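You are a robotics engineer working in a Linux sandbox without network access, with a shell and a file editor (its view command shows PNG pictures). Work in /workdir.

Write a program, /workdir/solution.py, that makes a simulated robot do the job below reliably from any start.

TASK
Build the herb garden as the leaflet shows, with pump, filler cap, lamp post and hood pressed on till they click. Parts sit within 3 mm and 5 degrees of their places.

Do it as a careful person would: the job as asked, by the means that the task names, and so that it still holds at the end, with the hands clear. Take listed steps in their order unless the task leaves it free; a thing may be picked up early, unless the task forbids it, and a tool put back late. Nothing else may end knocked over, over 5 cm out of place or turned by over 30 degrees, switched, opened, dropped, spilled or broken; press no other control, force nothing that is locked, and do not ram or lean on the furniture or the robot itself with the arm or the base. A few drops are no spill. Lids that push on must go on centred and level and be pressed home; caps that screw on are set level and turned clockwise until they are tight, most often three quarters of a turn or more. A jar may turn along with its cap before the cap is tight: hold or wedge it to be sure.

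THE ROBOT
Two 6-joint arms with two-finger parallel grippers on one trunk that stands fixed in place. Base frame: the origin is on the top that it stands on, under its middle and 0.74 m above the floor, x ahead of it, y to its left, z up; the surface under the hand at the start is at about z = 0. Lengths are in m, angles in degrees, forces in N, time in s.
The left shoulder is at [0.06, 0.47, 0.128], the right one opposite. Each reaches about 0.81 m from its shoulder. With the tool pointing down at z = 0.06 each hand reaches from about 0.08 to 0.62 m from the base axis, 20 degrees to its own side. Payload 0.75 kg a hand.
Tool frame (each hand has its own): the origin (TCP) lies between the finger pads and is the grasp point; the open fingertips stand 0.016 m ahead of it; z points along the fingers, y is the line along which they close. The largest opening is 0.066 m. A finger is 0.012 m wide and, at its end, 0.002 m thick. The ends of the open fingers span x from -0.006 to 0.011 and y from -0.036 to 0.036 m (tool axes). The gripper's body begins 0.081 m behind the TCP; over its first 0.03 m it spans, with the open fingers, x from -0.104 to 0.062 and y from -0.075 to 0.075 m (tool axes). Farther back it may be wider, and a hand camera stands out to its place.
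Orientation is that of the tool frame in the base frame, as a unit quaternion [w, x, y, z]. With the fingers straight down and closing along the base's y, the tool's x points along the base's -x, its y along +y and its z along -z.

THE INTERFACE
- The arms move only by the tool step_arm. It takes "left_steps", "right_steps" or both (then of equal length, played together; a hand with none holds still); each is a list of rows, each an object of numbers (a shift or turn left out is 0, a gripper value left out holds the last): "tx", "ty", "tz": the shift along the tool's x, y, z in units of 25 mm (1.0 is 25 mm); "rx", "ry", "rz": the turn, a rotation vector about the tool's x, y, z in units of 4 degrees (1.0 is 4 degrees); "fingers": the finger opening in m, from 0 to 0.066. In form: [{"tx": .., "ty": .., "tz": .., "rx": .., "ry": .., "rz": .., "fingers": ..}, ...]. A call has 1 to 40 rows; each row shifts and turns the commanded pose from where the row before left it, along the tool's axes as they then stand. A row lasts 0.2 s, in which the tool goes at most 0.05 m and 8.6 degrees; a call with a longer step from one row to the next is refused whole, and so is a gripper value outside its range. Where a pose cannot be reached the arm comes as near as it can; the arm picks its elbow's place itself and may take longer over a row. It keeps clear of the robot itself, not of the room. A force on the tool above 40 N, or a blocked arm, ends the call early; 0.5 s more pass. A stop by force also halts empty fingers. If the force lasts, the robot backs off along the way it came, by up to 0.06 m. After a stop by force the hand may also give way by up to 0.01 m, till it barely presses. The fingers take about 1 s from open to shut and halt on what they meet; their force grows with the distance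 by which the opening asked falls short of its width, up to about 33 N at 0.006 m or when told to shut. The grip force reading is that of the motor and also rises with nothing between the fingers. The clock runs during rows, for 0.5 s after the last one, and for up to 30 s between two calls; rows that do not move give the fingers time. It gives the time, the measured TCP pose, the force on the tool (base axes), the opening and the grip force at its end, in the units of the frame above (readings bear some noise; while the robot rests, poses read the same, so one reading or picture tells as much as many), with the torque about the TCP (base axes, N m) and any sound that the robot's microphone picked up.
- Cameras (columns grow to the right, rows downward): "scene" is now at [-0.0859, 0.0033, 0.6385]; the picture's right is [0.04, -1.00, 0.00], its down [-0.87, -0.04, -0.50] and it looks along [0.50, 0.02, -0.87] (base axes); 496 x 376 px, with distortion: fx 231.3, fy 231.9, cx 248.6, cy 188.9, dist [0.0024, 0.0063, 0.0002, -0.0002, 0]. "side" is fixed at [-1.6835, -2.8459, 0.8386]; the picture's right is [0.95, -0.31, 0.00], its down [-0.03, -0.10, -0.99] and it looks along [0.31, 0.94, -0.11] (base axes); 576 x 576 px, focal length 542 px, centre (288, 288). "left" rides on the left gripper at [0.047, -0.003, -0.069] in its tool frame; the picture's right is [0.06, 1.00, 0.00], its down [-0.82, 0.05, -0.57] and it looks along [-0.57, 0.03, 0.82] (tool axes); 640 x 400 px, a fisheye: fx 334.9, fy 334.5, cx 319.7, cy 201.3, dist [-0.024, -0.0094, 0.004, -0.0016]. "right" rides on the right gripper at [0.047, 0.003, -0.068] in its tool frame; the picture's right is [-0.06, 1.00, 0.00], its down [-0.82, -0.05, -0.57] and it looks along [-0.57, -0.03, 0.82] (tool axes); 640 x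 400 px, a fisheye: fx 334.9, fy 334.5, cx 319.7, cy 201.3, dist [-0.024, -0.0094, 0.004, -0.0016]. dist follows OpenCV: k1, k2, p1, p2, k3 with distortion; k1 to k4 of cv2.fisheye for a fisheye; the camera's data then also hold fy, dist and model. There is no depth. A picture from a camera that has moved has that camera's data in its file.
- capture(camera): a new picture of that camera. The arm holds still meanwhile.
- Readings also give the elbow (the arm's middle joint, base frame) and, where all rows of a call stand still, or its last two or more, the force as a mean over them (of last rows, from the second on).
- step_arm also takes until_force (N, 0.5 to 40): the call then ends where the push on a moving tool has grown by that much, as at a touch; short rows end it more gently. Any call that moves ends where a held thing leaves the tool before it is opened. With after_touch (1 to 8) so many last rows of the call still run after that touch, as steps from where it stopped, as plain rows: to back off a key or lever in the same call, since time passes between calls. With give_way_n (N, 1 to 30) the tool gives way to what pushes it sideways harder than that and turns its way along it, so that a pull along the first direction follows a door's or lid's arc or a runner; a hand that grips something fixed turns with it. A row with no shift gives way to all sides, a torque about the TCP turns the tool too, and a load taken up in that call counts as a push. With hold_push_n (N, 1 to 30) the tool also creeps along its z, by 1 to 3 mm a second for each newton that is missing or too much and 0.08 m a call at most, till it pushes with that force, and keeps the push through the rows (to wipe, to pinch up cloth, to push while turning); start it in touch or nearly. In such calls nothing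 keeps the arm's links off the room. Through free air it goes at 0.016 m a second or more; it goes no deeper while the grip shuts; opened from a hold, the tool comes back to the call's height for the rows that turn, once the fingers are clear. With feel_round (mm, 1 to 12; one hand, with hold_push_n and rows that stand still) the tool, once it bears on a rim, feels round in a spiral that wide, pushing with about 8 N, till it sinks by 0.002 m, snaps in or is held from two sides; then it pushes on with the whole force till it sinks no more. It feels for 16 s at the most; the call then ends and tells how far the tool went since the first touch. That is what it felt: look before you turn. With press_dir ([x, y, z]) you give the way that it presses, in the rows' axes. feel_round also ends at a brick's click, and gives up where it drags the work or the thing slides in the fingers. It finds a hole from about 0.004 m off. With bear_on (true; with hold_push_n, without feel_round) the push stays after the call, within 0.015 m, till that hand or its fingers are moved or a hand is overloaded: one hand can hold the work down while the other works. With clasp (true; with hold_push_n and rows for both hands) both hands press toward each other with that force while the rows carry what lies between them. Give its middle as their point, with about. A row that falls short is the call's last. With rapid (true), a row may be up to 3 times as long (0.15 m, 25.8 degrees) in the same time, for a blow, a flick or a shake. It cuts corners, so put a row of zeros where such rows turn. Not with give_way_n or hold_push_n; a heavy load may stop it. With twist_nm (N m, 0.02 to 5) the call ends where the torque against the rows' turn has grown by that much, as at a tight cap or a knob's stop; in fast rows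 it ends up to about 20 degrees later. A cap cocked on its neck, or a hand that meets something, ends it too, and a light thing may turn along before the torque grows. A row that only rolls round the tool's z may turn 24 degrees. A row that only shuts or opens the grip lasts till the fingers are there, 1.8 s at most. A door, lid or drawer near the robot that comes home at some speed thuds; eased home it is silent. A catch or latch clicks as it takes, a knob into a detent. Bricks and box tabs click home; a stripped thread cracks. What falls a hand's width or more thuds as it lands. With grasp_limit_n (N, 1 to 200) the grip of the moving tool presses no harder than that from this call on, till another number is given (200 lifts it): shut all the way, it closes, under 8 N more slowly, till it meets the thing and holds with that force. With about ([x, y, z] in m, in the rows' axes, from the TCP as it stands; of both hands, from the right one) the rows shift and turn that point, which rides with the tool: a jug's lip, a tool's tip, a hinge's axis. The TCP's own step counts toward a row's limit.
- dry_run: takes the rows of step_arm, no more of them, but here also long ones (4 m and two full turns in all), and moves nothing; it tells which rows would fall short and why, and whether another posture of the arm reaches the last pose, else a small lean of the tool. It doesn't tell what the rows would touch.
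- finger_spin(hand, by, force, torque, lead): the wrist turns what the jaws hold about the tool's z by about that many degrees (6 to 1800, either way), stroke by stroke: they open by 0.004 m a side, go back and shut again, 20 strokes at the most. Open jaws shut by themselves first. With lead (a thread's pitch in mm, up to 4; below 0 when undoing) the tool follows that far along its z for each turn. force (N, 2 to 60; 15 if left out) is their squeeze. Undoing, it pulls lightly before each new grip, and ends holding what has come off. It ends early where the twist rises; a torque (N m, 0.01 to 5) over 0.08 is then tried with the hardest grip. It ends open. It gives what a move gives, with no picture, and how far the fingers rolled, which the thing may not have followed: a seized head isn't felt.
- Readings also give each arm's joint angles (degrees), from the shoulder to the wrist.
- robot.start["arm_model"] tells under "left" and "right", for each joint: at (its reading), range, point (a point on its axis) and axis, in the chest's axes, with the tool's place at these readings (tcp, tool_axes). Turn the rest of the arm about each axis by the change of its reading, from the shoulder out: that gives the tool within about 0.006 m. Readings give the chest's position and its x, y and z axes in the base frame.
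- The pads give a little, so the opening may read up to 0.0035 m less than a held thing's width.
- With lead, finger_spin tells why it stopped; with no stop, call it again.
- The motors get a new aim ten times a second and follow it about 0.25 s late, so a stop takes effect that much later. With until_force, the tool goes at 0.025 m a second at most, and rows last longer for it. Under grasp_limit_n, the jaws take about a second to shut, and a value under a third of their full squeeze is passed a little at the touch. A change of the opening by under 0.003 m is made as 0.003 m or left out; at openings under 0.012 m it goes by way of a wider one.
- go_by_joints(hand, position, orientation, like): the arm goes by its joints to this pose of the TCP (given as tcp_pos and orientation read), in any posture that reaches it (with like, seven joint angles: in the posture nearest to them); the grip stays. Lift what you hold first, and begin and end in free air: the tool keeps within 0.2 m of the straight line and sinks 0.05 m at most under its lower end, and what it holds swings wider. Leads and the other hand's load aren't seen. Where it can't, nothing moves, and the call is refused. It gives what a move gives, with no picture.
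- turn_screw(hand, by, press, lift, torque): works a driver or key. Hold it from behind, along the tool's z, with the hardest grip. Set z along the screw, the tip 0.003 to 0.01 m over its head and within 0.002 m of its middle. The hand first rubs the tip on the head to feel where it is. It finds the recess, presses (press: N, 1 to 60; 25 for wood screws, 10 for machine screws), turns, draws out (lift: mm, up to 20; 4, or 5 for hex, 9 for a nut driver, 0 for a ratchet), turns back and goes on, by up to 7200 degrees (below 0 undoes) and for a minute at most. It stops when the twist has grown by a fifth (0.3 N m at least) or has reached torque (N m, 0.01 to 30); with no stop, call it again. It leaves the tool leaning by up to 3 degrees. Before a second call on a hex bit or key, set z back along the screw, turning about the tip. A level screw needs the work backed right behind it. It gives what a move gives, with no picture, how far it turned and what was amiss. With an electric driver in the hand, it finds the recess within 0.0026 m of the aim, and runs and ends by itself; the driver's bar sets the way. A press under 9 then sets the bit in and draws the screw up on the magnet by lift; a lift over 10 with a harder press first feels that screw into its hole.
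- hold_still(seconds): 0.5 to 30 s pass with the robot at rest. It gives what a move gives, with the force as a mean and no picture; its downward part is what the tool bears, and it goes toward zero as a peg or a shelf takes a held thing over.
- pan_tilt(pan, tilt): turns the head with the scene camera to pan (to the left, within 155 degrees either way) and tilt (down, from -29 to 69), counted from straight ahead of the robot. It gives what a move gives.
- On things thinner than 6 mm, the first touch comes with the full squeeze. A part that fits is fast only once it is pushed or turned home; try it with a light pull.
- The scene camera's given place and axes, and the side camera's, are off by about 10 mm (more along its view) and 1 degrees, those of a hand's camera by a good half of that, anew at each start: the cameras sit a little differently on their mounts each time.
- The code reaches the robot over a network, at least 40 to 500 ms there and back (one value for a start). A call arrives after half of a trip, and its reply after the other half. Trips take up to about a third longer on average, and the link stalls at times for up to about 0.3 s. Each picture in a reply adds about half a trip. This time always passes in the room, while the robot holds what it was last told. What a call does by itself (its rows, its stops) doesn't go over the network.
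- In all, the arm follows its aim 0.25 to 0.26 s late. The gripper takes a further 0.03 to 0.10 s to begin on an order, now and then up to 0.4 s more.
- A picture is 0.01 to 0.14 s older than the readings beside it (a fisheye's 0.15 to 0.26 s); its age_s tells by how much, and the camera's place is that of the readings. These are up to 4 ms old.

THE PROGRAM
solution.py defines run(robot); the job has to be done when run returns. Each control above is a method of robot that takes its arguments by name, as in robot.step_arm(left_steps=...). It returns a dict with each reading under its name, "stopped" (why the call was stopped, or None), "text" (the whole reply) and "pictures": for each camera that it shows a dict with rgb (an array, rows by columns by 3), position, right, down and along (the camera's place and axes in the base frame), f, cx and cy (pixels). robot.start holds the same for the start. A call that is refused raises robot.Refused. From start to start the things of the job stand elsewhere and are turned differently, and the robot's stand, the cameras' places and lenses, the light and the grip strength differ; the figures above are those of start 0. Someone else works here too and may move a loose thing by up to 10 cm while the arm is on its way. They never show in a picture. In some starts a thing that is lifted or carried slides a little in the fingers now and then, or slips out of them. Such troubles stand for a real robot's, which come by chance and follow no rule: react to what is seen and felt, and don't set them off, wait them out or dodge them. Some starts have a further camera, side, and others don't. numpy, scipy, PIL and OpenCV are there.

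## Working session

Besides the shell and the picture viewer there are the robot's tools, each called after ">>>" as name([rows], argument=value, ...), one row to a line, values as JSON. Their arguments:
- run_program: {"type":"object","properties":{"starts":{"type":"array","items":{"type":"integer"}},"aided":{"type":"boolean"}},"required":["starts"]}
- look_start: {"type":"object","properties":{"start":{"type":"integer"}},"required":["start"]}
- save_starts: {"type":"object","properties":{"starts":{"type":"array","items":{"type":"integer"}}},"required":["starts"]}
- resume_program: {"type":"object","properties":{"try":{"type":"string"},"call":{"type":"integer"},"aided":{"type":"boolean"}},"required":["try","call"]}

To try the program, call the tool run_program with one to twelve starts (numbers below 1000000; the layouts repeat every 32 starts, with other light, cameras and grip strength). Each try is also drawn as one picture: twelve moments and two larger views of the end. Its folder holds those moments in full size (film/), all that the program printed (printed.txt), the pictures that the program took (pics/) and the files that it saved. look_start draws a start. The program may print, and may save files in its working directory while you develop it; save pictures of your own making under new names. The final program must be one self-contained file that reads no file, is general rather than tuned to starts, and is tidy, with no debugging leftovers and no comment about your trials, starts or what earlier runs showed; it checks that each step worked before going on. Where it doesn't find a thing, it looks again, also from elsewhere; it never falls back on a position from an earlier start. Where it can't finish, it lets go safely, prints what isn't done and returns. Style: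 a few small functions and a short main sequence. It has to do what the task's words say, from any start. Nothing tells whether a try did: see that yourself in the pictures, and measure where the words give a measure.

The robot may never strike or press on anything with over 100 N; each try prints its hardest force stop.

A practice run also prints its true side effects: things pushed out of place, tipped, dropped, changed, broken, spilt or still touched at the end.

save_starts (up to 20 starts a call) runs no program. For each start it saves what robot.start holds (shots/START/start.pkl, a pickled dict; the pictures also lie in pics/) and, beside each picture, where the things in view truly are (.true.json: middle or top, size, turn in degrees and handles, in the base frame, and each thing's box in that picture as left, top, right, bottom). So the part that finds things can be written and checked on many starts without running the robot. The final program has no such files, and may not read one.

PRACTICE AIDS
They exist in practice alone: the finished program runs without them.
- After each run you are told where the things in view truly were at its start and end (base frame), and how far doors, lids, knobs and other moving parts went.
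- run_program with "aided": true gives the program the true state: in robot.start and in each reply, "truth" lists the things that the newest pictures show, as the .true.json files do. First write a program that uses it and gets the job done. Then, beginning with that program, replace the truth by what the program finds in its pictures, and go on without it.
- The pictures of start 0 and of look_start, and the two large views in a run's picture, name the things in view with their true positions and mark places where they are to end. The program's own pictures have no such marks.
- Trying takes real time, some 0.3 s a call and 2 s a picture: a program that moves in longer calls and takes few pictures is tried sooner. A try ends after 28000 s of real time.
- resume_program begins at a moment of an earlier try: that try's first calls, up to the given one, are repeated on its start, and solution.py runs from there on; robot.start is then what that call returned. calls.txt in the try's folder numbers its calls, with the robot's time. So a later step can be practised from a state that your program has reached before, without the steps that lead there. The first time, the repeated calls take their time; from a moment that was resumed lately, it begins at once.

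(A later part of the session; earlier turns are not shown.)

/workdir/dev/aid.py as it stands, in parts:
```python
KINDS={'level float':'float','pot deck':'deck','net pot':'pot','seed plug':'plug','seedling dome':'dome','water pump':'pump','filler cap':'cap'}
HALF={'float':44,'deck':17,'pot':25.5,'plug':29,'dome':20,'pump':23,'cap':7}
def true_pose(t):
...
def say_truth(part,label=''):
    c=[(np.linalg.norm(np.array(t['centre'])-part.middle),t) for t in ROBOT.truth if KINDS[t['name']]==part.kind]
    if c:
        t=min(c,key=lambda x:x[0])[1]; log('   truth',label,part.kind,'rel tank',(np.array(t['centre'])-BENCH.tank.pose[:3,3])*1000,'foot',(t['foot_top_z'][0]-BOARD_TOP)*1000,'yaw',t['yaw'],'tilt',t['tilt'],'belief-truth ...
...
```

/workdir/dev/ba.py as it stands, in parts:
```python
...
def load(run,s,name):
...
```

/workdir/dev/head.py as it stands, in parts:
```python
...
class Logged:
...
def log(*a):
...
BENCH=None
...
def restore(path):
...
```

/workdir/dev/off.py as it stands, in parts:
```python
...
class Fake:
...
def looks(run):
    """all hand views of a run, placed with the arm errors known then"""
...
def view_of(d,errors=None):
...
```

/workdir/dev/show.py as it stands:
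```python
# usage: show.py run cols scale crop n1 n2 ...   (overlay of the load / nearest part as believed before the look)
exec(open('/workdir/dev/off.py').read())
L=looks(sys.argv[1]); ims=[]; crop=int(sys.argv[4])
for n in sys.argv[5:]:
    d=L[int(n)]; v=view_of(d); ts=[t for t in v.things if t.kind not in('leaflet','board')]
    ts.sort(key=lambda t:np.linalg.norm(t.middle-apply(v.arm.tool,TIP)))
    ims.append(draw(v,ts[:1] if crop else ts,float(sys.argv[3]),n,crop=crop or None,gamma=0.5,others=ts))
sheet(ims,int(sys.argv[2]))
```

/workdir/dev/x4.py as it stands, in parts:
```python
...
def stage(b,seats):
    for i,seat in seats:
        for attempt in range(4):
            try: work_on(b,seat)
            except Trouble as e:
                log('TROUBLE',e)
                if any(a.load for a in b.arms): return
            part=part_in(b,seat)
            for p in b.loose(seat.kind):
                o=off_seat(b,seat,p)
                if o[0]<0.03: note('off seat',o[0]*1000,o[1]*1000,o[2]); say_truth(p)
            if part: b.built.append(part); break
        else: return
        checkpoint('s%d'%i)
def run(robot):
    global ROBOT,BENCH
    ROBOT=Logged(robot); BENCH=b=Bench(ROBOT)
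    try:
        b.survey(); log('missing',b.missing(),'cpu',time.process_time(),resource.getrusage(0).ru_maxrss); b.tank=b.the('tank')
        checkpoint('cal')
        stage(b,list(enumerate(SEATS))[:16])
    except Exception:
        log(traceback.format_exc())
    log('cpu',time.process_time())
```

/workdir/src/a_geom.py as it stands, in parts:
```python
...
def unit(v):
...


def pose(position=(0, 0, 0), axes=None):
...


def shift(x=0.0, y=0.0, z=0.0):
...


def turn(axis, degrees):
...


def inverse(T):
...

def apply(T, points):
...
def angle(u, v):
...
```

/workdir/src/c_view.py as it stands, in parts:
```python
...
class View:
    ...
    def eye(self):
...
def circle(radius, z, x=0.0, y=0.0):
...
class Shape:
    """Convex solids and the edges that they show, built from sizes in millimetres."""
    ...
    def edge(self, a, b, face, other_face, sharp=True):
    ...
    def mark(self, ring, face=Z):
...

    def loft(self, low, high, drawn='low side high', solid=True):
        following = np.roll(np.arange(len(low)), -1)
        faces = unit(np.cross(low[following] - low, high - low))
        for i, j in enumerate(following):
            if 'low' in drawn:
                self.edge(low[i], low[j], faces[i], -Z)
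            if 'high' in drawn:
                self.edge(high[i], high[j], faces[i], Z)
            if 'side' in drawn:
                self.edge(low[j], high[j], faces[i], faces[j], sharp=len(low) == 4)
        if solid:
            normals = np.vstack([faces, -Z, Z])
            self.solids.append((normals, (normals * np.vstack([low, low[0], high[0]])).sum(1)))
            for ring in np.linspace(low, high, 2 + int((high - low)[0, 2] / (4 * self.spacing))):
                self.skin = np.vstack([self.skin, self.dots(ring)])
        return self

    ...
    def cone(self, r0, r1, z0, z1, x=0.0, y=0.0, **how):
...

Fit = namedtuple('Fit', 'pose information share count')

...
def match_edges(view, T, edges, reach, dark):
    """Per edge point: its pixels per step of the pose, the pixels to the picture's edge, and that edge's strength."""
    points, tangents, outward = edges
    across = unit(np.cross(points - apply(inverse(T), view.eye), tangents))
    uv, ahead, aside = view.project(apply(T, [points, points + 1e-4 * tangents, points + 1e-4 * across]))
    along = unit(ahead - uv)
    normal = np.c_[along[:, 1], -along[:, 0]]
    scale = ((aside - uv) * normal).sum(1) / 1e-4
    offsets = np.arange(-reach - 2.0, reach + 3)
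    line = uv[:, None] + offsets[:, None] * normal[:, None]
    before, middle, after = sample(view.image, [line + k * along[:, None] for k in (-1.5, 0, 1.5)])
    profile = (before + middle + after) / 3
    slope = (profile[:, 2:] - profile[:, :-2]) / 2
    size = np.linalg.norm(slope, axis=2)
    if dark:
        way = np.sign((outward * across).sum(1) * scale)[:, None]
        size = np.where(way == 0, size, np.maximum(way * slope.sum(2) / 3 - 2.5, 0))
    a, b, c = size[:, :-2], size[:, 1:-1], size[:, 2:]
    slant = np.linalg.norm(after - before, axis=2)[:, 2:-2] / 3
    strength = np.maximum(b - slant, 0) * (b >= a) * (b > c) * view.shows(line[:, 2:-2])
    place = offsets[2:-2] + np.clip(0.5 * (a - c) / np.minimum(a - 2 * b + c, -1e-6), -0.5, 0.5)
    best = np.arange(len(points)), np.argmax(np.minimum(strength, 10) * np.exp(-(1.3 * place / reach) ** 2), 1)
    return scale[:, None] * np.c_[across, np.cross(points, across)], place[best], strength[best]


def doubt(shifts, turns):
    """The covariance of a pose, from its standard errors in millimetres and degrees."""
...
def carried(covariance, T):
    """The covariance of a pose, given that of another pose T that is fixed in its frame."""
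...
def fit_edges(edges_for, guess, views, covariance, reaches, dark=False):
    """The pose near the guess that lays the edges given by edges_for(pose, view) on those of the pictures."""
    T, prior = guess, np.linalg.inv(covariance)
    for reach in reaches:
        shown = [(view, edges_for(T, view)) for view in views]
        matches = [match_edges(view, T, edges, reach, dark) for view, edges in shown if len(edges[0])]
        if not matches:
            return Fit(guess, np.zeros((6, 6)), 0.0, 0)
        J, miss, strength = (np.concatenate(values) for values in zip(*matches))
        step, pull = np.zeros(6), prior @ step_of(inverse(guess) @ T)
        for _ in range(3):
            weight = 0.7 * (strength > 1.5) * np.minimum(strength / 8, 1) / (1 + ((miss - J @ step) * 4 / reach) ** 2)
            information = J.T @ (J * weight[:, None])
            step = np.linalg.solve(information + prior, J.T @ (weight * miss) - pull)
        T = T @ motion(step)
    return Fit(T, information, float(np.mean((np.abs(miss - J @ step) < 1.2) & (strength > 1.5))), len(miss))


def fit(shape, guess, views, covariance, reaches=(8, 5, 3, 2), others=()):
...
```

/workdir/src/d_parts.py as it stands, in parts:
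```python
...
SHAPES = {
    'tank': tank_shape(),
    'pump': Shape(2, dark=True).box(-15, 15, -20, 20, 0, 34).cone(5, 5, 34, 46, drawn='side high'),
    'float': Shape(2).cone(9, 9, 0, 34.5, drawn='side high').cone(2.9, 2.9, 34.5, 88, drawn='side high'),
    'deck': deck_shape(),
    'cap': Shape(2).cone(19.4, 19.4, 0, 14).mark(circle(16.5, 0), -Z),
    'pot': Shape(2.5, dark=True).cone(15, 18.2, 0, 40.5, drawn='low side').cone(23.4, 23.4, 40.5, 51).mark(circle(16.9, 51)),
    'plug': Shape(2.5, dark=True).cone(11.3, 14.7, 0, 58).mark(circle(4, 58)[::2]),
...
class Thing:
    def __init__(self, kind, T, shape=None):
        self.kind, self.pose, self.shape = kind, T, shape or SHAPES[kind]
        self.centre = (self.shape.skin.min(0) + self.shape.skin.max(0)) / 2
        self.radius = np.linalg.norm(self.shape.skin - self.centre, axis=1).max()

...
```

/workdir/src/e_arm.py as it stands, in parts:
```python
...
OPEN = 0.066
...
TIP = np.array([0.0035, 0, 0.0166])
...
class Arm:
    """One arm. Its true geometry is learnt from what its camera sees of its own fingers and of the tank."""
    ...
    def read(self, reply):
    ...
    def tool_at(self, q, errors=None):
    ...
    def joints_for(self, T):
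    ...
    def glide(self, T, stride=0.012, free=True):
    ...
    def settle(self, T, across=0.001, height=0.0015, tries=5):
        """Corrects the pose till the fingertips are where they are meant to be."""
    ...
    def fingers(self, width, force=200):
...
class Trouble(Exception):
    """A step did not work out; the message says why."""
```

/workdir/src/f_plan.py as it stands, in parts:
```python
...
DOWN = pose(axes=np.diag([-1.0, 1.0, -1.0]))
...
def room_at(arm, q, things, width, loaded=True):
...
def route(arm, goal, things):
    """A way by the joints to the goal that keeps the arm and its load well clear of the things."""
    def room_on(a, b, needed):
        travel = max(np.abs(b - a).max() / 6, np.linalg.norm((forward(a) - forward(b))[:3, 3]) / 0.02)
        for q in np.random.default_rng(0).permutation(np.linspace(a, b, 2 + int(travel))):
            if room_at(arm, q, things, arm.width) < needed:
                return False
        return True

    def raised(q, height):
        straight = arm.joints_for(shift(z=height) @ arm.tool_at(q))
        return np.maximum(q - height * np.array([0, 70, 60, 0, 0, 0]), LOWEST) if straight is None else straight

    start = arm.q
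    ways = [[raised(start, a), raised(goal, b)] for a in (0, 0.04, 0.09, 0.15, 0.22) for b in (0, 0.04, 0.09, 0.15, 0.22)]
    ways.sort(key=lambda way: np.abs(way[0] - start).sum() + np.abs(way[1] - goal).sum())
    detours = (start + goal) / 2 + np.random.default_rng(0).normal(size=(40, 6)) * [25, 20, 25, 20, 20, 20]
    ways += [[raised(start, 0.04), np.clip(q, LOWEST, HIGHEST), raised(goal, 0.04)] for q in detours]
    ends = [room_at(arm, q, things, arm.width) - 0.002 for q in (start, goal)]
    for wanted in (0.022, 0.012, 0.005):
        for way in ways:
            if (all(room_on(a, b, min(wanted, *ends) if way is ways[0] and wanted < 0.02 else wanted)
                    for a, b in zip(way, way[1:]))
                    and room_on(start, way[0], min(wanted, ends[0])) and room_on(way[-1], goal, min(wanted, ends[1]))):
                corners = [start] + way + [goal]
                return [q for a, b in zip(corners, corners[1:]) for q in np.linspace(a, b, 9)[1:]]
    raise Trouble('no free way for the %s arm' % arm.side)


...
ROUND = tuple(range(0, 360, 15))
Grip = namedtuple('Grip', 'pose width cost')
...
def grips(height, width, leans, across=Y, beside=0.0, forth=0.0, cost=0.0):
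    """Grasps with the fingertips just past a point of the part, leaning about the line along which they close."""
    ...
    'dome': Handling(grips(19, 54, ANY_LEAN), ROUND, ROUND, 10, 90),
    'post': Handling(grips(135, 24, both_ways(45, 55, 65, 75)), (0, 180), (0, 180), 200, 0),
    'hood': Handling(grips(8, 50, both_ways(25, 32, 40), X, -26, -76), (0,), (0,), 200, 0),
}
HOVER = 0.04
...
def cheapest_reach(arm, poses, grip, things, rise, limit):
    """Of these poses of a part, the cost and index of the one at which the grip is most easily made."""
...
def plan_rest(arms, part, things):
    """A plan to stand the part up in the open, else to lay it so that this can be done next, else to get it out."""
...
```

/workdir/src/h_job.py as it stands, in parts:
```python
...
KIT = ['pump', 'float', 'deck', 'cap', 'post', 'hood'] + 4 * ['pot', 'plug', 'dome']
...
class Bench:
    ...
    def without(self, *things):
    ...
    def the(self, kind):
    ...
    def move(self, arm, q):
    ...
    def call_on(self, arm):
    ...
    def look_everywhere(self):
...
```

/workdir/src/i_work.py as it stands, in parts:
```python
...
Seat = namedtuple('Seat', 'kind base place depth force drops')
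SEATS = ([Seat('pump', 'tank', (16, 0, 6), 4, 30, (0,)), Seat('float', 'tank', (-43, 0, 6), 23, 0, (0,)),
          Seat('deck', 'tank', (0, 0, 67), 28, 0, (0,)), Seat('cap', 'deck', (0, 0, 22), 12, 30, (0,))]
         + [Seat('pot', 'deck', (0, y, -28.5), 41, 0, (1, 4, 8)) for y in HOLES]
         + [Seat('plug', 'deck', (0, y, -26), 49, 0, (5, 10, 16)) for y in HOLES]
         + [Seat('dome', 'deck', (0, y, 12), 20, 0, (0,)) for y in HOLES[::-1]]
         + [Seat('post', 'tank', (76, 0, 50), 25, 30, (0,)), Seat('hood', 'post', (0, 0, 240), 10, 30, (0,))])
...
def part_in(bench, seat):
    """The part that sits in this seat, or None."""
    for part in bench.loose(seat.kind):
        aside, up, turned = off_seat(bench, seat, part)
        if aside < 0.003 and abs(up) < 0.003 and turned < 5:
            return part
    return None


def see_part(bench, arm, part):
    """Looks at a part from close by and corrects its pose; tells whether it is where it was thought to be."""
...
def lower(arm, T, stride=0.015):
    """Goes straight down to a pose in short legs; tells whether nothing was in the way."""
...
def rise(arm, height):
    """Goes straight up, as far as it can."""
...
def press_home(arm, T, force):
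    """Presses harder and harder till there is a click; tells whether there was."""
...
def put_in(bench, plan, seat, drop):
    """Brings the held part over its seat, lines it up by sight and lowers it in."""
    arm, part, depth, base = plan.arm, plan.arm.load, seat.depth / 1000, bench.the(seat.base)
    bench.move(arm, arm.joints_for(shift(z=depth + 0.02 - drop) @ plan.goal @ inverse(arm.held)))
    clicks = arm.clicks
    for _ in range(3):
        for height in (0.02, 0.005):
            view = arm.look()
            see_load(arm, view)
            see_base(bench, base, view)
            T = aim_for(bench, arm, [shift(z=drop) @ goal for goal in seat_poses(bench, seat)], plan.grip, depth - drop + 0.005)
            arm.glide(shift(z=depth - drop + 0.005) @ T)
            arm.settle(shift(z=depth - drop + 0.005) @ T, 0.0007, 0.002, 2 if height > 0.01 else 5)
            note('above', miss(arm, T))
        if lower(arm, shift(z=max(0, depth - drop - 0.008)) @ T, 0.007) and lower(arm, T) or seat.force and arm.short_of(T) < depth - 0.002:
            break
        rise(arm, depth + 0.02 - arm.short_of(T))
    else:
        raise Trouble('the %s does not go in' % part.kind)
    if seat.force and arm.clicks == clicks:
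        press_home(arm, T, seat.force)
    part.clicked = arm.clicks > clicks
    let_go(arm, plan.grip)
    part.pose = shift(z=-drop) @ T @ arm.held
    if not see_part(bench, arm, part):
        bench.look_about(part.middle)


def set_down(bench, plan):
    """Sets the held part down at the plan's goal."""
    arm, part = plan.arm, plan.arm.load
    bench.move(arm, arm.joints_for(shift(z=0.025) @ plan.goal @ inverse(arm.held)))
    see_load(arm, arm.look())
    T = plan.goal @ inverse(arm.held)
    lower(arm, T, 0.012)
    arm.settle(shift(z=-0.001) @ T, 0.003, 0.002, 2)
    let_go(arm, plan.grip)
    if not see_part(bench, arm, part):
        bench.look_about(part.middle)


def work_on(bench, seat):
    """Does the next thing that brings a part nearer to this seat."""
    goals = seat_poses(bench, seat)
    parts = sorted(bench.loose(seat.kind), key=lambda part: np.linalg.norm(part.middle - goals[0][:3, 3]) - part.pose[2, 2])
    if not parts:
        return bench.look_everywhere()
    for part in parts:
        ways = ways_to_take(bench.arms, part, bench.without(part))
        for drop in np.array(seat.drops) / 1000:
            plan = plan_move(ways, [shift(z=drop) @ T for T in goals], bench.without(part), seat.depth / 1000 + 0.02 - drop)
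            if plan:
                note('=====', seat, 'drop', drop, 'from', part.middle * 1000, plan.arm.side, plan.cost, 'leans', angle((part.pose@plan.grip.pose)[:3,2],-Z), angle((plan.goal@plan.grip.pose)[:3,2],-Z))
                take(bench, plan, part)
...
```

View /workdir/tmp/a.png

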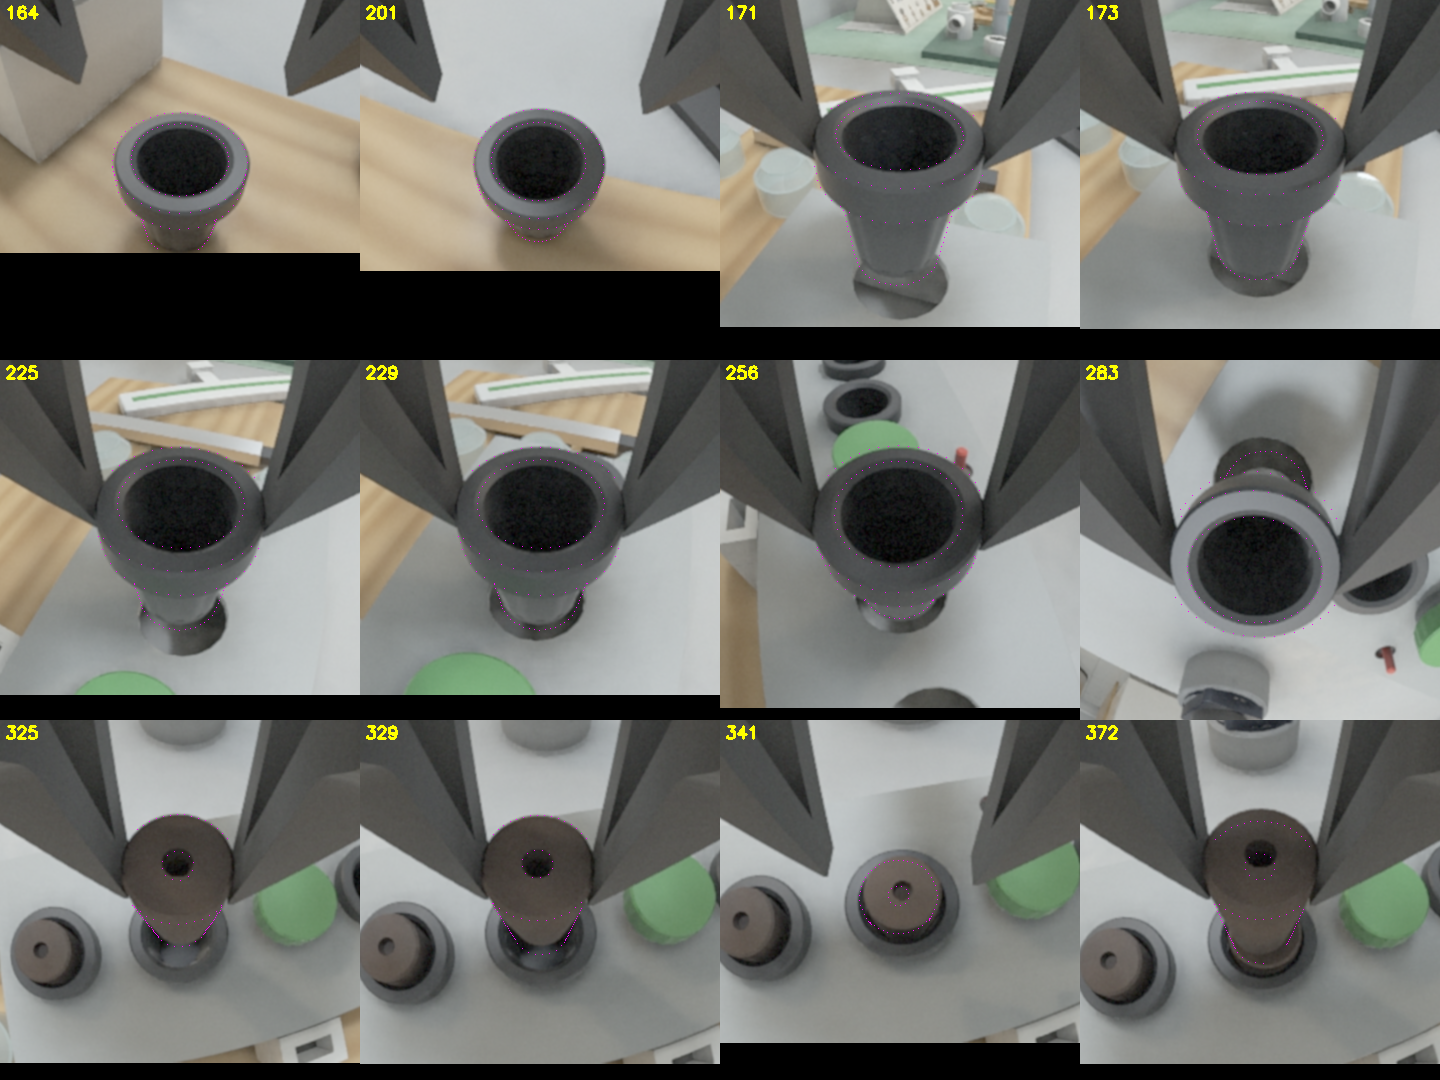

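```bash
cd /workdir; python - <<'EOF'
s=open('src/c_view.py').read()
s=s.replace("""        size = np.where(way == 0, size, np.maximum(way * slope.sum(2) / 3 - 2.5, 0))
""","""        size = np.where(way == 0, size, np.maximum(way * slope.sum(2) / 3 - 2.5, size * (profile[:, 1:-1].mean(2) < GLOOM)))
""")
s=s.replace("Fit = namedtuple(","GLOOM = 60\nFit = namedtuple(")
s=s.replace("""    return Fit(T, information, float(np.mean((np.abs(miss - J @ step) < 1.2) & (strength > 1.5))), len(miss))""","""    near = np.abs(miss - J @ step) < np.clip(0.0005 * np.linalg.norm(J[:, :3], axis=1), 1.2, 2)
    return Fit(T, information, float(np.mean(near & (strength > 1.5))), len(miss))""")
s=s.replace('''    def loft(self''','''    def bore(self, ring):
        """The mouth of a hole, of which only the near side shows well."""
        for a, b in zip(ring, np.roll(ring, -1, 0)):
            self.edge(a, b, Z, unit(np.cross(Z, b - a)), sharp=False)
        return self

    def loft(self''')
open('src/c_view.py','w').write(s)
EOF
cat > dev/q1.py <<'EOF'
exec(open('/workdir/dev/off.py').read()); exec(open('dev/aid.py').read())
def closeups(run,kinds):
    L=looks(run); out=[]
    ds=[d for d in L.values() if any(k=='cap' for k,T in d['things'])]; d=ds[0]
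    A=[];B=[]
    for k,T in d['things']:
        if k in HALF:
            p=apply(T,[0,0,HALF[k]/1000]); c=[t for t in d['truth'] if KINDS.get(t['name'])==k]
            if c:
                t=min(c,key=lambda t:np.linalg.norm(t['centre']-p))
                if np.linalg.norm(t['centre']-p)<0.03: A.append(t['centre']);B.append(p)
    A=np.array(A);B=np.array(B); R=Rotation.align_vectors(B-B.mean(0),A-A.mean(0))[0].as_matrix(); Wd=pose(B.mean(0)-R@A.mean(0),R)
    for d in ds:
        a=Arm(Fake(d['start']),d['side']); a.q=d['q']; a.errors=d['errors']; tip=apply(a.tool,TIP)
        k,T=min([x for x in d['things'] if x[0] in KIT],key=lambda x:np.linalg.norm(Thing(*x).middle-tip))
        if k in kinds and np.linalg.norm(Thing(k,T).middle-tip)<0.085:
            v=view_of(d); v.part=[t for t in v.things if t.pose is T][0]; c=[t for t in d['truth'] if KINDS.get(t['name'])==k]
            if not c: continue
            t=min(c,key=lambda t:np.linalg.norm(apply(Wd,t['centre'])-v.part.middle)); v.true=apply(Wd,t['centre']); v.tilt=t['tilt']
            if np.linalg.norm(v.true-v.part.middle)<0.02: out.append(v)
    return out
def err(v,T): return np.r_[(apply(T,[0,0,HALF[v.part.kind]/1000])-v.true)*1000,angle(T[:3,2],Z)-v.tilt]
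def cfit(v,shape,T=None):
    T=v.part.pose if T is None else T; oth=[t for t in v.things if t is not v.part and t.kind not in('board','leaflet')]
    cov=carried(doubt([2.5,0.7,2.5],[2,6,2]),inverse(v.d['held'])) if v.d['load'] else carried(doubt((3,3,1.5),(2,2,4)),pose(v.part.centre,T[:3,:3].T))
    return fit(shape,T,[v],cov,(12,8,5,3,2),oth)
def pot(p): return Shape(2.5,dark=True).cone(p[0],p[1],0,p[2],drawn='low side').cone(p[3],p[3],p[2],p[5],drawn='low side high').bore(circle(p[4],p[5]))
def plug(p): return Shape(2.5,dark=True).cone(p[0],p[1],0,58).mark(circle(p[2],58)[::2])
if __name__=='__main__':
  for kind,mk,p in (('pot',pot,[15,18.2,40.5,23.4,16.9,51]),('plug',plug,[11.3,14.7,4])):
    V=closeups('012_start21',[kind]); P=[cfit(v,mk(p)).pose for v in V]
    def score(p):
        sh=mk(p); return np.mean([cfit(v,sh,T).share for v,T in zip(V,P)])
    best=score(p); print(kind,len(V),best)
    for step in (0.6,0.3):
        for i in range(min(len(p),5)):
            for sg in (1,-1):
                while True:
                    q=list(p); q[i]+=sg*step; s=score(q)
                    if s>best+0.002: best,p=s,q
                    else: break
    print(np.round(p,1),best)
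    for v in V:
        f=cfit(v,mk(p)); print(v.d['n'],'L' if v.d['load'] else ' ','%.2f'%f.share,err(v,v.part.pose).round(1),err(v,f.pose).round(1))
EOF
sed -i "s/KINDS\[t\['name'\]\]==part.kind/KINDS.get(t['name'])==part.kind/; s/'filler cap':'cap'}/'filler cap':'cap','lamp post':'post','lamp hood':'hood'}/; s/'cap':7}/'cap':7,'post':125,'hood':11}/" dev/aid.py; sed -i "s/if k in HALF:/if k in HALF and k not in('post','hood'):/" dev/q1.py; python dev/q1.py
```

```text
pot 17 0.7526655897674006
[14.7 18.2 40.2 23.4 16.  51. ] 0.8501713904997583
164   0.72 [ 0.4 -0.1 -0.5  1.3] [-0.3  0.4 -0.7  1.3]
171 L 0.80 [-0.8  1.5  0.7 -1.5] [ 0.1 -0.9 -0.4  1.6]
173 L 0.75 [ 0.3 -0.8 -0.3 -0.7] [ 0.5 -1.6 -1.1  0.1]
182   0.91 [-0.1 -1.  -0.6  0.3] [-0.2 -0.8 -0.6  0.7]
201   0.83 [ 0.1 -0.1 -0.8  1.1] [ 0.1  0.1 -0.3  0.4]
217   0.88 [ 0.9  1.3 -0.2  1.9] [ 0.1  0.9 -0.3  0.2]
225 L 0.84 [-0.1  1.   0.8 -1.4] [ 0.6 -0.7 -0.9  1.2]
229 L 0.88 [-0.1  0.5  0.5 -2.7] [ 0.5 -0.8 -0.9  0.2]
243   0.85 [-0.4  0.3 -0.7  0.3] [ 0.2  0.1 -0.5  0.7]
246   0.91 [ 0.6  0.6 -0.2  1.1] [ 0.4  0.3 -0.6  1.6]
254 L 0.93 [ 0.8 -0.5  0.1 -2.5] [ 0.5 -0.4 -1.3 -0.7]
256 L 0.90 [-0.  -1.2  0.1 -1.8] [-0.1 -0.9 -0.9 -0.1]
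266   0.77 [ 0.4 -0.  -0.2  0.2] [ 0.   0.5 -0.2  0.4]
269   0.88 [ 0.8 -0.1  0.6  0.1] [-0.5 -1.   0.2 -1.6]
279 L 0.89 [-1.7 -0.8  0.2 -0.8] [-1.1 -0.4 -0.3 -0.6]
283 L 0.91 [ 3.7  1.7  4.8 -6.7] [-1.5 -0.8  0.3  0.7]
292   0.70 [-1.2 -0.5 -0.4  0.2] [-1.3 -0.3 -0.8  1. ]
plug 11 0.7686159471638286
[11.3 14.7  4. ] 0.7686159471638286
295   0.77 [ 0.8  0.3 -0.3  0.6] [-0.3 -0.2  0.6  2.9]
304 L 0.73 [ 0.9  0.6  0.7 -2.7] [ 1.  -1.7 -0.3 -1.1]
307 L 0.74 [ 0.3 -0.2  0.4 -0.6] [ 0.8 -1.7 -0.5 -0.9]
315   0.75 [ 0.6  1.  -1.3  0.2] [ 0.2 -0.4 -0.3  0.5]
318   0.84 [1.  0.5 0.  1. ] [0.5 0.9 0.2 0.8]
325 L 0.72 [ 1.4 -0.9  1.2 -0.6] [ 1.  -0.6  0.9  0.3]
329 L 0.77 [ 1.5 -0.8  0.9 -3.8] [ 0.  -0.3  0.9  0.9]
341   0.88 [ 1.4 -1.9 -1.1  0.2] [ 0.7 -0.2 -0.2  0.7]
359   0.88 [ 1.2  0.7 -0.7  0.2] [0.3 0.  0.2 1. ]
368 L 0.69 [ 1.   0.   0.1 -0.7] [ 1.3 -0.4 -0.3 -0.6]
372 L 0.68 [ 1.6 -0.8 -6.3 -1.9] [ 1.  -1.  -2.9  1. ]
```

```bash
cd /workdir; python - <<'EOF'
s=open('src/d_parts.py').read()
s=s.replace("""Shape(2.5, dark=True).cone(15, 18.2, 0, 40.5, drawn='low side').cone(23.4, 23.4, 40.5, 51).mark(circle(16.9, 51)),""","""Shape(2.5, dark=True).cone(14.7, 18.2, 0, 40, drawn='low side').cone(23.4, 23.4, 40, 51).bore(circle(16, 51)),""")
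open('src/d_parts.py','w').write(s)
s=open('src/i_work.py').read()
s=s.replace("(0, 0, 22), 12, 30","(0, 0, 23), 11, 30").replace("(0, y, -28.5), 41","(0, y, -28), 40").replace("(0, y, -26), 49, 0, (5, 10, 16)","(0, y, -24), 47, 0, (3, 8, 14)")
open('src/i_work.py','w').write(s)
EOF
cat >> dev/off.py <<'EOF'
def load_ck(path):
    class U(pickle.Unpickler):
        def persistent_load(s,p): return None if p=='robot' else globals()[p[1]] if p[0]=='c' else SHAPES[p[1]]
    return U(open(glob.glob('/workdir/runs/'+path)[0],'rb')).load()[1]
def note(*a): pass
EOF
cat > dev/q2.py <<'EOF'
exec(open('/workdir/dev/off.py').read())
b=load_ck('012_start4/ck_cal.pkl'); part=b.the('pump'); plan=plan_rest(b.arms,part,b.without(part)); arm=plan.arm
arm.load,arm.held,arm.width=part,inverse(plan.grip.pose),0.039; arm.q=arm.joints_for(shift(z=0.04)@part.pose@plan.grip.pose); goal=arm.joints_for(shift(z=0.025)@plan.goal@plan.grip.pose)
print(arm.q,goal,[room_at(arm,q,b.without(part),arm.width) for q in (arm.q,goal)])
for q0 in (arm.q,goal):
  for h in (0.04,0.09,0.15,0.22):
    q=arm.joints_for(shift(z=h)@arm.tool_at(q0)); print(h,q, q is not None and [round(1000*room_at(arm,x,b.without(part),arm.width)) for x in np.linspace(q0,q,6)])
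t0=time.time(); r=route(arm,goal,b.without(part)); print(time.time()-t0,np.array(r)[7::8])
EOF
python dev/q2.py 2>&1 | tail -14
```

```text
0.09 [-21.53  31.69  59.59 -18.16 108.45 128.65] [11, 16, 22, 30, 30, 30]
0.15 None False
0.22 None False
0.04 [  7.    29.55  79.47  -9.92  98.7  152.52] [4, 4, 4, 4, 4, 4]
0.09 [  7.02  26.9   73.99 -10.33 106.55 150.34] [4, 4, 4, 4, 4, 4]
0.15 [  7.05  25.63  64.51 -11.41 116.88 147.18] [4, 3, 3, 3, 3, 4]
0.22 None False
Traceback (most recent call last):
  File "/workdir/dev/q2.py", line 8, in <module>
    t0=time.time(); r=route(arm,goal,b.without(part)); print(time.time()-t0,np.array(r)[7::8])
                      ~~~~~^^^^^^^^^^^^^^^^^^^^^^^^^^
  File "/workdir/src/f_plan.py", line 94, in route
    raise Trouble('no free way for the %s arm' % arm.side)
Trouble: no free way for the left arm
```

```bash
cd /workdir; python - <<'EOF'
s=open('src/f_plan.py').read()
a=s.index("    for wanted in (0.022, 0.012, 0.005):"); b=s.index("                corners = [start]")
s=s[:a]+'''    for wanted in (0.022, 0.012, 0.005, min(0.004, *ends)):
        for way in ways:
            if (all(room_on(a, b, min(wanted, *ends) if way is ways[0] and wanted < 0.02 else wanted)
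                    for a, b in zip(way, way[1:]))
                    and room_on(start, way[0], min(wanted, ends[0])) and room_on(way[-1], goal, min(wanted, ends[1]))):
'''+s[b:]
s=s.replace("grips(135, 24, both_ways(45, 55, 65, 75))","grips(140, 24, (55, 62, 70))")
s=s.replace("grips(8, 50, both_ways(25, 32, 40), X, -26, -76)","grips(9, 50, both_ways(0, 15, 25, 32, 40), X, -26, -76) + grips(9, 50, both_ways(0, 15, 25, 32, 40), -X, -26, -76)")
open('src/f_plan.py','w').write(s)
s=open('src/d_parts.py').read()
s=s.replace("        self.radius = np","        self.clicked = False\n        self.radius = np")
open('src/d_parts.py','w').write(s)
s=open('src/i_work.py').read()
s=s.replace("if aside < 0.003 and abs(up) < 0.003 and turned < 5:","if aside < (0.0024 if part.kind == 'dome' else 0.004) and abs(up) < 0.004 and turned < 5:")
s=s.replace("    if seat.force and arm.clicks == clicks:","    if seat.force and arm.clicks == clicks and part.kind != 'hood':")
s=s.replace("    if not parts:\n        return bench.look_everywhere()\n","    if not parts:\n        return bench.look_everywhere()\n    parts = [part for part in parts if np.linalg.norm(part.pose[:3, 3] - goals[0][:3, 3]) < 0.035] or parts\n")
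s=s.replace('''def set_down(''','''def push_home(bench, seat, part):
    """Presses on top of a part that sits in its seat, with the fingertips."""
    top = apply(part.pose, part.shape.skin[:, 2].max() * Z)
    poses = [pose(top) @ turn(Z, bearing) @ turn(Y, lean) @ DOWN @ pose(-TIP)
             for lean in both_ways(0, 15, 30, 40, 50) for bearing in ROUND[::2]]
    reaches = [(*cheapest_reach(arm, poses, Grip(np.eye(4), 0, 0), bench.without(part), HOVER, 12), arm) for arm in bench.arms]
    _, index, arm = min(reaches, key=lambda reach: reach[0])
    if index is None:
        raise Trouble('the %s cannot be reached' % part.kind)
    bench.call_on(arm)
    bench.move(arm, arm.joints_for(shift(z=HOVER) @ poses[index]))
    see_part(bench, arm, part)
    T = pose(apply(part.pose, part.shape.skin[:, 2].max() * Z) - top) @ poses[index]
    arm.fingers(0)
    arm.glide(shift(z=0.01) @ T)
    arm.settle(shift(z=0.01) @ T)
    clicks = arm.clicks
    lower(arm, T)
    press_home(arm, T, seat.force + 4)
    part.clicked = arm.clicks > clicks
    rise(arm, HOVER)
    arm.fingers(OPEN)
    see_part(bench, arm, part)


def set_down(''')
open('src/i_work.py','w').write(s)
s=open('dev/x4.py').read()
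s=s.replace("""            try: work_on(b,seat)
""","""            part=part_in(b,seat)
            try: push_home(b,seat,part) if part else work_on(b,seat)
""").replace("if part: b.built.append(part); break","if part and (part.clicked or not seat.force): b.built.append(part); break")
a=s.index('def run(')
open('dev/x4.py','w').write(s[:a])
EOF
cat > dev/r.py <<'EOF'
def run(robot):
    global ROBOT,BENCH
    ROBOT=Logged(robot); b,=restore('/workdir/runs/012_start21/ck_cal.pkl')
    for a in b.arms: a.read(robot.start)
    for t in b.things: t.clicked=False
    try: stage(b,list(enumerate(SEATS))[16:])
    except Exception: log(traceback.format_exc())
EOF
dev/build.sh dev/head.py dev/aid.py dev/x4.py dev/r.py
cat > dev/lg <<'EOF'
#!/bin/bash
# lg run [grep -v pattern]
cat /workdir/runs/$1*/log.txt | grep -v "${2:-XXXX}" | sed 's/Seat(kind=//; s/, depth.*drops=([0-9, ]*))//; s/  */ /g; s/ None//' | cut -c1-${3:-170}
EOF
chmod +x dev/lg
```

```text
1713 solution.py
```

>>> resume_program(try="012_start21", call=69, aided=true)

```text
start 21: the program ran to its end; ended at 308 s after 98 calls; force stops 3, the hardest at 41 N; side effects: none; picture: runs/013_start21/film.png
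truly, at the start (base frame, m): level float middle [0.411, 0.299, 0.06], turned -90.0 degrees; pot deck middle [0.44, -0.001, 0.033], turned -90.0 degrees; net pot middle [0.287, 0.456, 0.019], turned 2.0 degrees; seed plug middle [0.473, 0.315, 0.045], turned 9.0 degrees; seedling dome middle [0.223, -0.211, 0.036], turned -90.0 degrees; net pot middle [0.217, 0.321, 0.042], turned -104.0 degrees; seed plug middle [0.47, 0.255, 0.045], turned 174.0 degrees; seedling dome middle [0.305, -0.211, 0.036], turned -90.0 degrees; net pot middle [0.305, 0.234, 0.042], turned -2.0 degrees; seed plug middle [0.476, 0.425, 0.045], turned 16.0 degrees; seedling dome middle [0.387, -0.211, 0.036], turned -90.0 degrees; net pot middle [0.39, 0.234, 0.042], turned 145.0 degrees; seed plug middle [0.473, 0.197, 0.045], turned -175.0 degrees; seedling dome middle [0.484, -0.221, 0.036], turned 6.0 degrees; water pump middle [0.392, 0.48, 0.023], turned -8.0 degrees; filler cap middle [0.359, 0.371, 0.023], turned -143.0 degrees
truly, at the end (base frame, m): level float middle [0.411, 0.299, 0.06], turned -90.0 degrees; pot deck middle [0.44, -0.001, 0.033], turned -90.0 degrees; net pot middle [0.287, 0.456, 0.019], turned 2.0 degrees; seed plug middle [0.473, 0.315, 0.045], turned 9.0 degrees; seedling dome middle [0.223, -0.211, 0.036], turned -90.0 degrees; net pot middle [0.217, 0.321, 0.042], turned -104.0 degrees; seed plug middle [0.47, 0.255, 0.045], turned 174.0 degrees; seedling dome middle [0.305, -0.211, 0.036], turned -90.0 degrees; net pot middle [0.305, 0.234, 0.042], turned -2.0 degrees; seed plug middle [0.476, 0.425, 0.045], turned 16.0 degrees; seedling dome middle [0.387, -0.211, 0.036], turned -90.0 degrees; net pot middle [0.39, 0.234, 0.042], turned 145.0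 degrees; seed plug middle [0.473, 0.197, 0.045], turned -175.0 degrees; seedling dome middle [0.484, -0.221, 0.036], turned 6.0 degrees; water pump middle [0.392, 0.48, 0.023], turned -8.0 degrees; filler cap middle [0.359, 0.371, 0.023], turned -143.0 degrees
```

```bash
cd /workdir; dev/lg 013 | head -90
```

```text
 69 143.5 ===== 'post', base='tank', place=(76, 0, 50) drop 0.0 from [ 332.02 -281.72 29.48] right 2.59 leans 19.94 70.0
 73 154.4 see post 1.0 93 [-2.7 0.26 -2.08]
 75 157.9 lower 11.2 [ 0.7 -0.17 11.39] [0.8 0. 1.3]
 76 159.4 lower 0.0 [ 0.23 -0.76 -0.33] [0.6 2.1 1.7]
 77 160.6 gripped 23.0 24.0 [ 0.21 -0.24 -0.44]
 80 169.7 load post 0.92 87 [-1.72 -0.08 -0.67 -0.22 1.15 0.17]
 80 169.7 base tank 0.9 127 [-0.12 0.78 0.11 0. 0.03 -0.2 ]
 82 172.8 above [-0.03 -0.27 30.18]
 83 172.8 load post 0.85 87 [-0.1 0.01 0.08 0.07 -0.18 -0.02]
 83 172.8 base tank 0.94 124 [ 0.38 -0.26 -0.03 -0. -0.01 -0.02]
 86 176.4 above [ 0.35 -0.1 29.46]
 87 178.0 lower 6.23 [ 0.71 -0.52 8.68] [-1.2 0.7 1.1]
 88 179.6 lower 0.0 [-0.15 -0.2 2.05] [-0.1 0.7 1. ]
 89 181.1 lower 9.53 [-0.2 -0.84 11.73] [-0.9 1.6 1. ]
 90 182.9 lower 0.0 [-0.16 -0.34 3.06] [-2.5 0.3 2.9]
 91 184.1 press 6.0 [-0.19 -0.62 3.01] [ 1.4 -2.4 6.8] 0
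 92 185.2 press 12.0 [-0.12 -0.82 2.44] [ 0.2 -2.1 11.9] 0
 93 186.4 >> step_arm {} heard: snap
 93 186.4 press 18.0 [-0.5 -0.75 1.58] [ 1.7 2.7 19.6] 1
 97 190.8 see post 0.93 105 [ 0.97 -0.18 0.04]
 97 190.8 off seat 0.99 0.04 0.49
 97 190.8 CHECKPOINT s16
 97 190.8 ===== 'hood', base='post', place=(0, 0, 240) drop 0.0 from [ 323.6 -437.7 29.79] right 2.45 leans 25.3 25.04
 100 201.2 see hood 0.81 269 [0.03 0.07 0.17]
 102 204.8 lower 10.96 [-0.08 -0.63 10.91] [-1.1 0. 1.7]
 103 206.6 lower 0.0 [-0.41 0.78 -0.58] [0.2 0.1 1.3]
 104 207.9 gripped 49.4 50.0 [-0.51 1.02 -0.9 ]
 107 216.8 load hood 0.8 221 [-2.93 -1.08 2.27 -2.41 -0.03 1.22]
 107 216.8 base post 0.72 40 [ 0.01 0.89 -0.06 -0.01 -0. -0.1 ]
 109 220.0 above [ 0.17 0.17 14.72]
 110 220.0 load hood 0.75 224 [-1.96 -0.34 0.91 -1.05 0.06 0.49]
 110 220.0 base post 0.69 29 [-0.11 1.51 -0.01 -0.01 -0. -0.01]
 111 221.7 above [-0.39 0.44 14.13]
 112 223.3 lower 6.06 [ 0.83 -0.42 6.22] [1.9 4.8 2.4]
 113 224.9 lower 0.0 [ 0.23 -0.1 4.41] [2.6 6. 3.2]
 114 226.4 lower 0.0 [2.61 0.77 4.42] [0.9 0.1 6.2]
 115 227.6 >> step_arm {'grasp_limit_n': 200} heard: thud
 117 229.9 see hood 0.19 279 [ 1.53 -0.41 -0.41]
 124 241.3 off seat 0.0 -0.0 0.0
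 126 250.9 see hood 0.14 197 [-0.04 1.57 0.13]
 130 258.2 lower 0.0 [ 0.86 -0.03 0.12] [3.8 5.1 3.1]
 131 259.4 press 6.8 [ 2.14 -1.31 -8.27] [-0.4 -1.1 4.2] 0
 132 260.5 press 13.6 [ 2.08 -1.54 -8.34] [ 3.8 4.4 20.8] 0
 133 261.7 press 20.4 [ 2.08 -1.55 -8.44] [ 3.2 4.5 29.3] 0
 134 262.9 press 27.2 [ 2.1 -1.61 -8.27] [ 4.8 4.4 35.4] 0
 135 263.8 >> step_arm {} stopped in row 3 (right hand): the force on the tool passed its limit at 40 N (the readings are from after the stop); the commanded pose is now 
 135 263.8 press 34.0 [ 1.36 -2.38 -7.99] [-3.2 -3.4 -1.2] stopped in row 3 (right hand): the force on the tool passed 0
 139 269.4 see hood 0.21 198 [ 1.27 0.65 -0.92]
 139 269.4 off seat 0.0 -0.0 0.0
 141 271.2 see hood 0.21 202 [ 1.72 1.87 -0.72]
 144 277.1 lower 0.0 [ 0.76 -0.06 0.25] [4.2 5.4 4. ]
 145 278.3 press 6.8 [ 2.39 0.18 -8.05] [0.9 1.6 8.5] 0
 146 279.5 press 13.6 [ 2.75 0.01 -8.28] [ 3. 4.7 21.1] 0
 147 280.6 press 20.4 [ 2.49 -0.16 -8.24] [ 5.1 6.1 28.6] 0
 148 281.8 press 27.2 [ 2.53 -0.16 -8.33] [ 5.4 7.7 36.4] 0
 149 282.8 >> step_arm {} stopped in row 3 (right hand): the force on the tool passed its limit at 41 N (the readings are from after the stop); the commanded pose is now 
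 149 282.8 press 34.0 [ 4.18 -1.4 -7.6 ] [-1.4 -1.6 -1.3] stopped in row 3 (right hand): the force on the tool passed 0
 153 288.3 see hood 0.17 201 [ 1.19 4.51 -2.11]
 153 288.3 off seat 0.0 -0.0 0.0
 155 290.1 see hood 0.18 193 [ 1.61 -1.29 -1.36]
 158 296.1 lower 0.0 [ 1.09 -0.1 -0.03] [3.5 5.3 3.3]
 159 297.3 press 6.8 [ 2.26 -0.85 -8.24] [ 1.4 2.2 10. ] 0
 160 298.4 press 13.6 [ 2.02 -1.09 -8.26] [ 2.8 2.8 22.3] 0
 161 299.6 press 20.4 [ 2.02 -1.35 -8.34] [ 4.7 4.2 27.8] 0
 162 300.8 press 27.2 [ 2.48 -1.12 -8.6 ] [ 5. 3.8 36. ] 0
 163 301.8 >> step_arm {} stopped in row 3 (right hand): the force on the tool passed its limit at 40 N (the readings are from after the stop); the commanded pose is now 
 163 301.8 press 34.0 [ 1.92 -1.73 -7.51] [-3. -1.8 -0.8] stopped in row 3 (right hand): the force on the tool passed 0
 167 307.5 see hood 0.16 196 [ 1.52 2.38 -1.39]
 167 307.5 off seat 0.0 -0.0 0.0
```

```bash
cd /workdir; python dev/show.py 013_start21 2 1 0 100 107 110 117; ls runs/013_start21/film
```

```text
00_0s.png
01_19s.png
02_42s.png
03_64s.png
04_82s.png
05_102s.png
06_126s.png
07_154s.png
08_181s.png
09_217s.png
10_265s.png
11_308s.png
```

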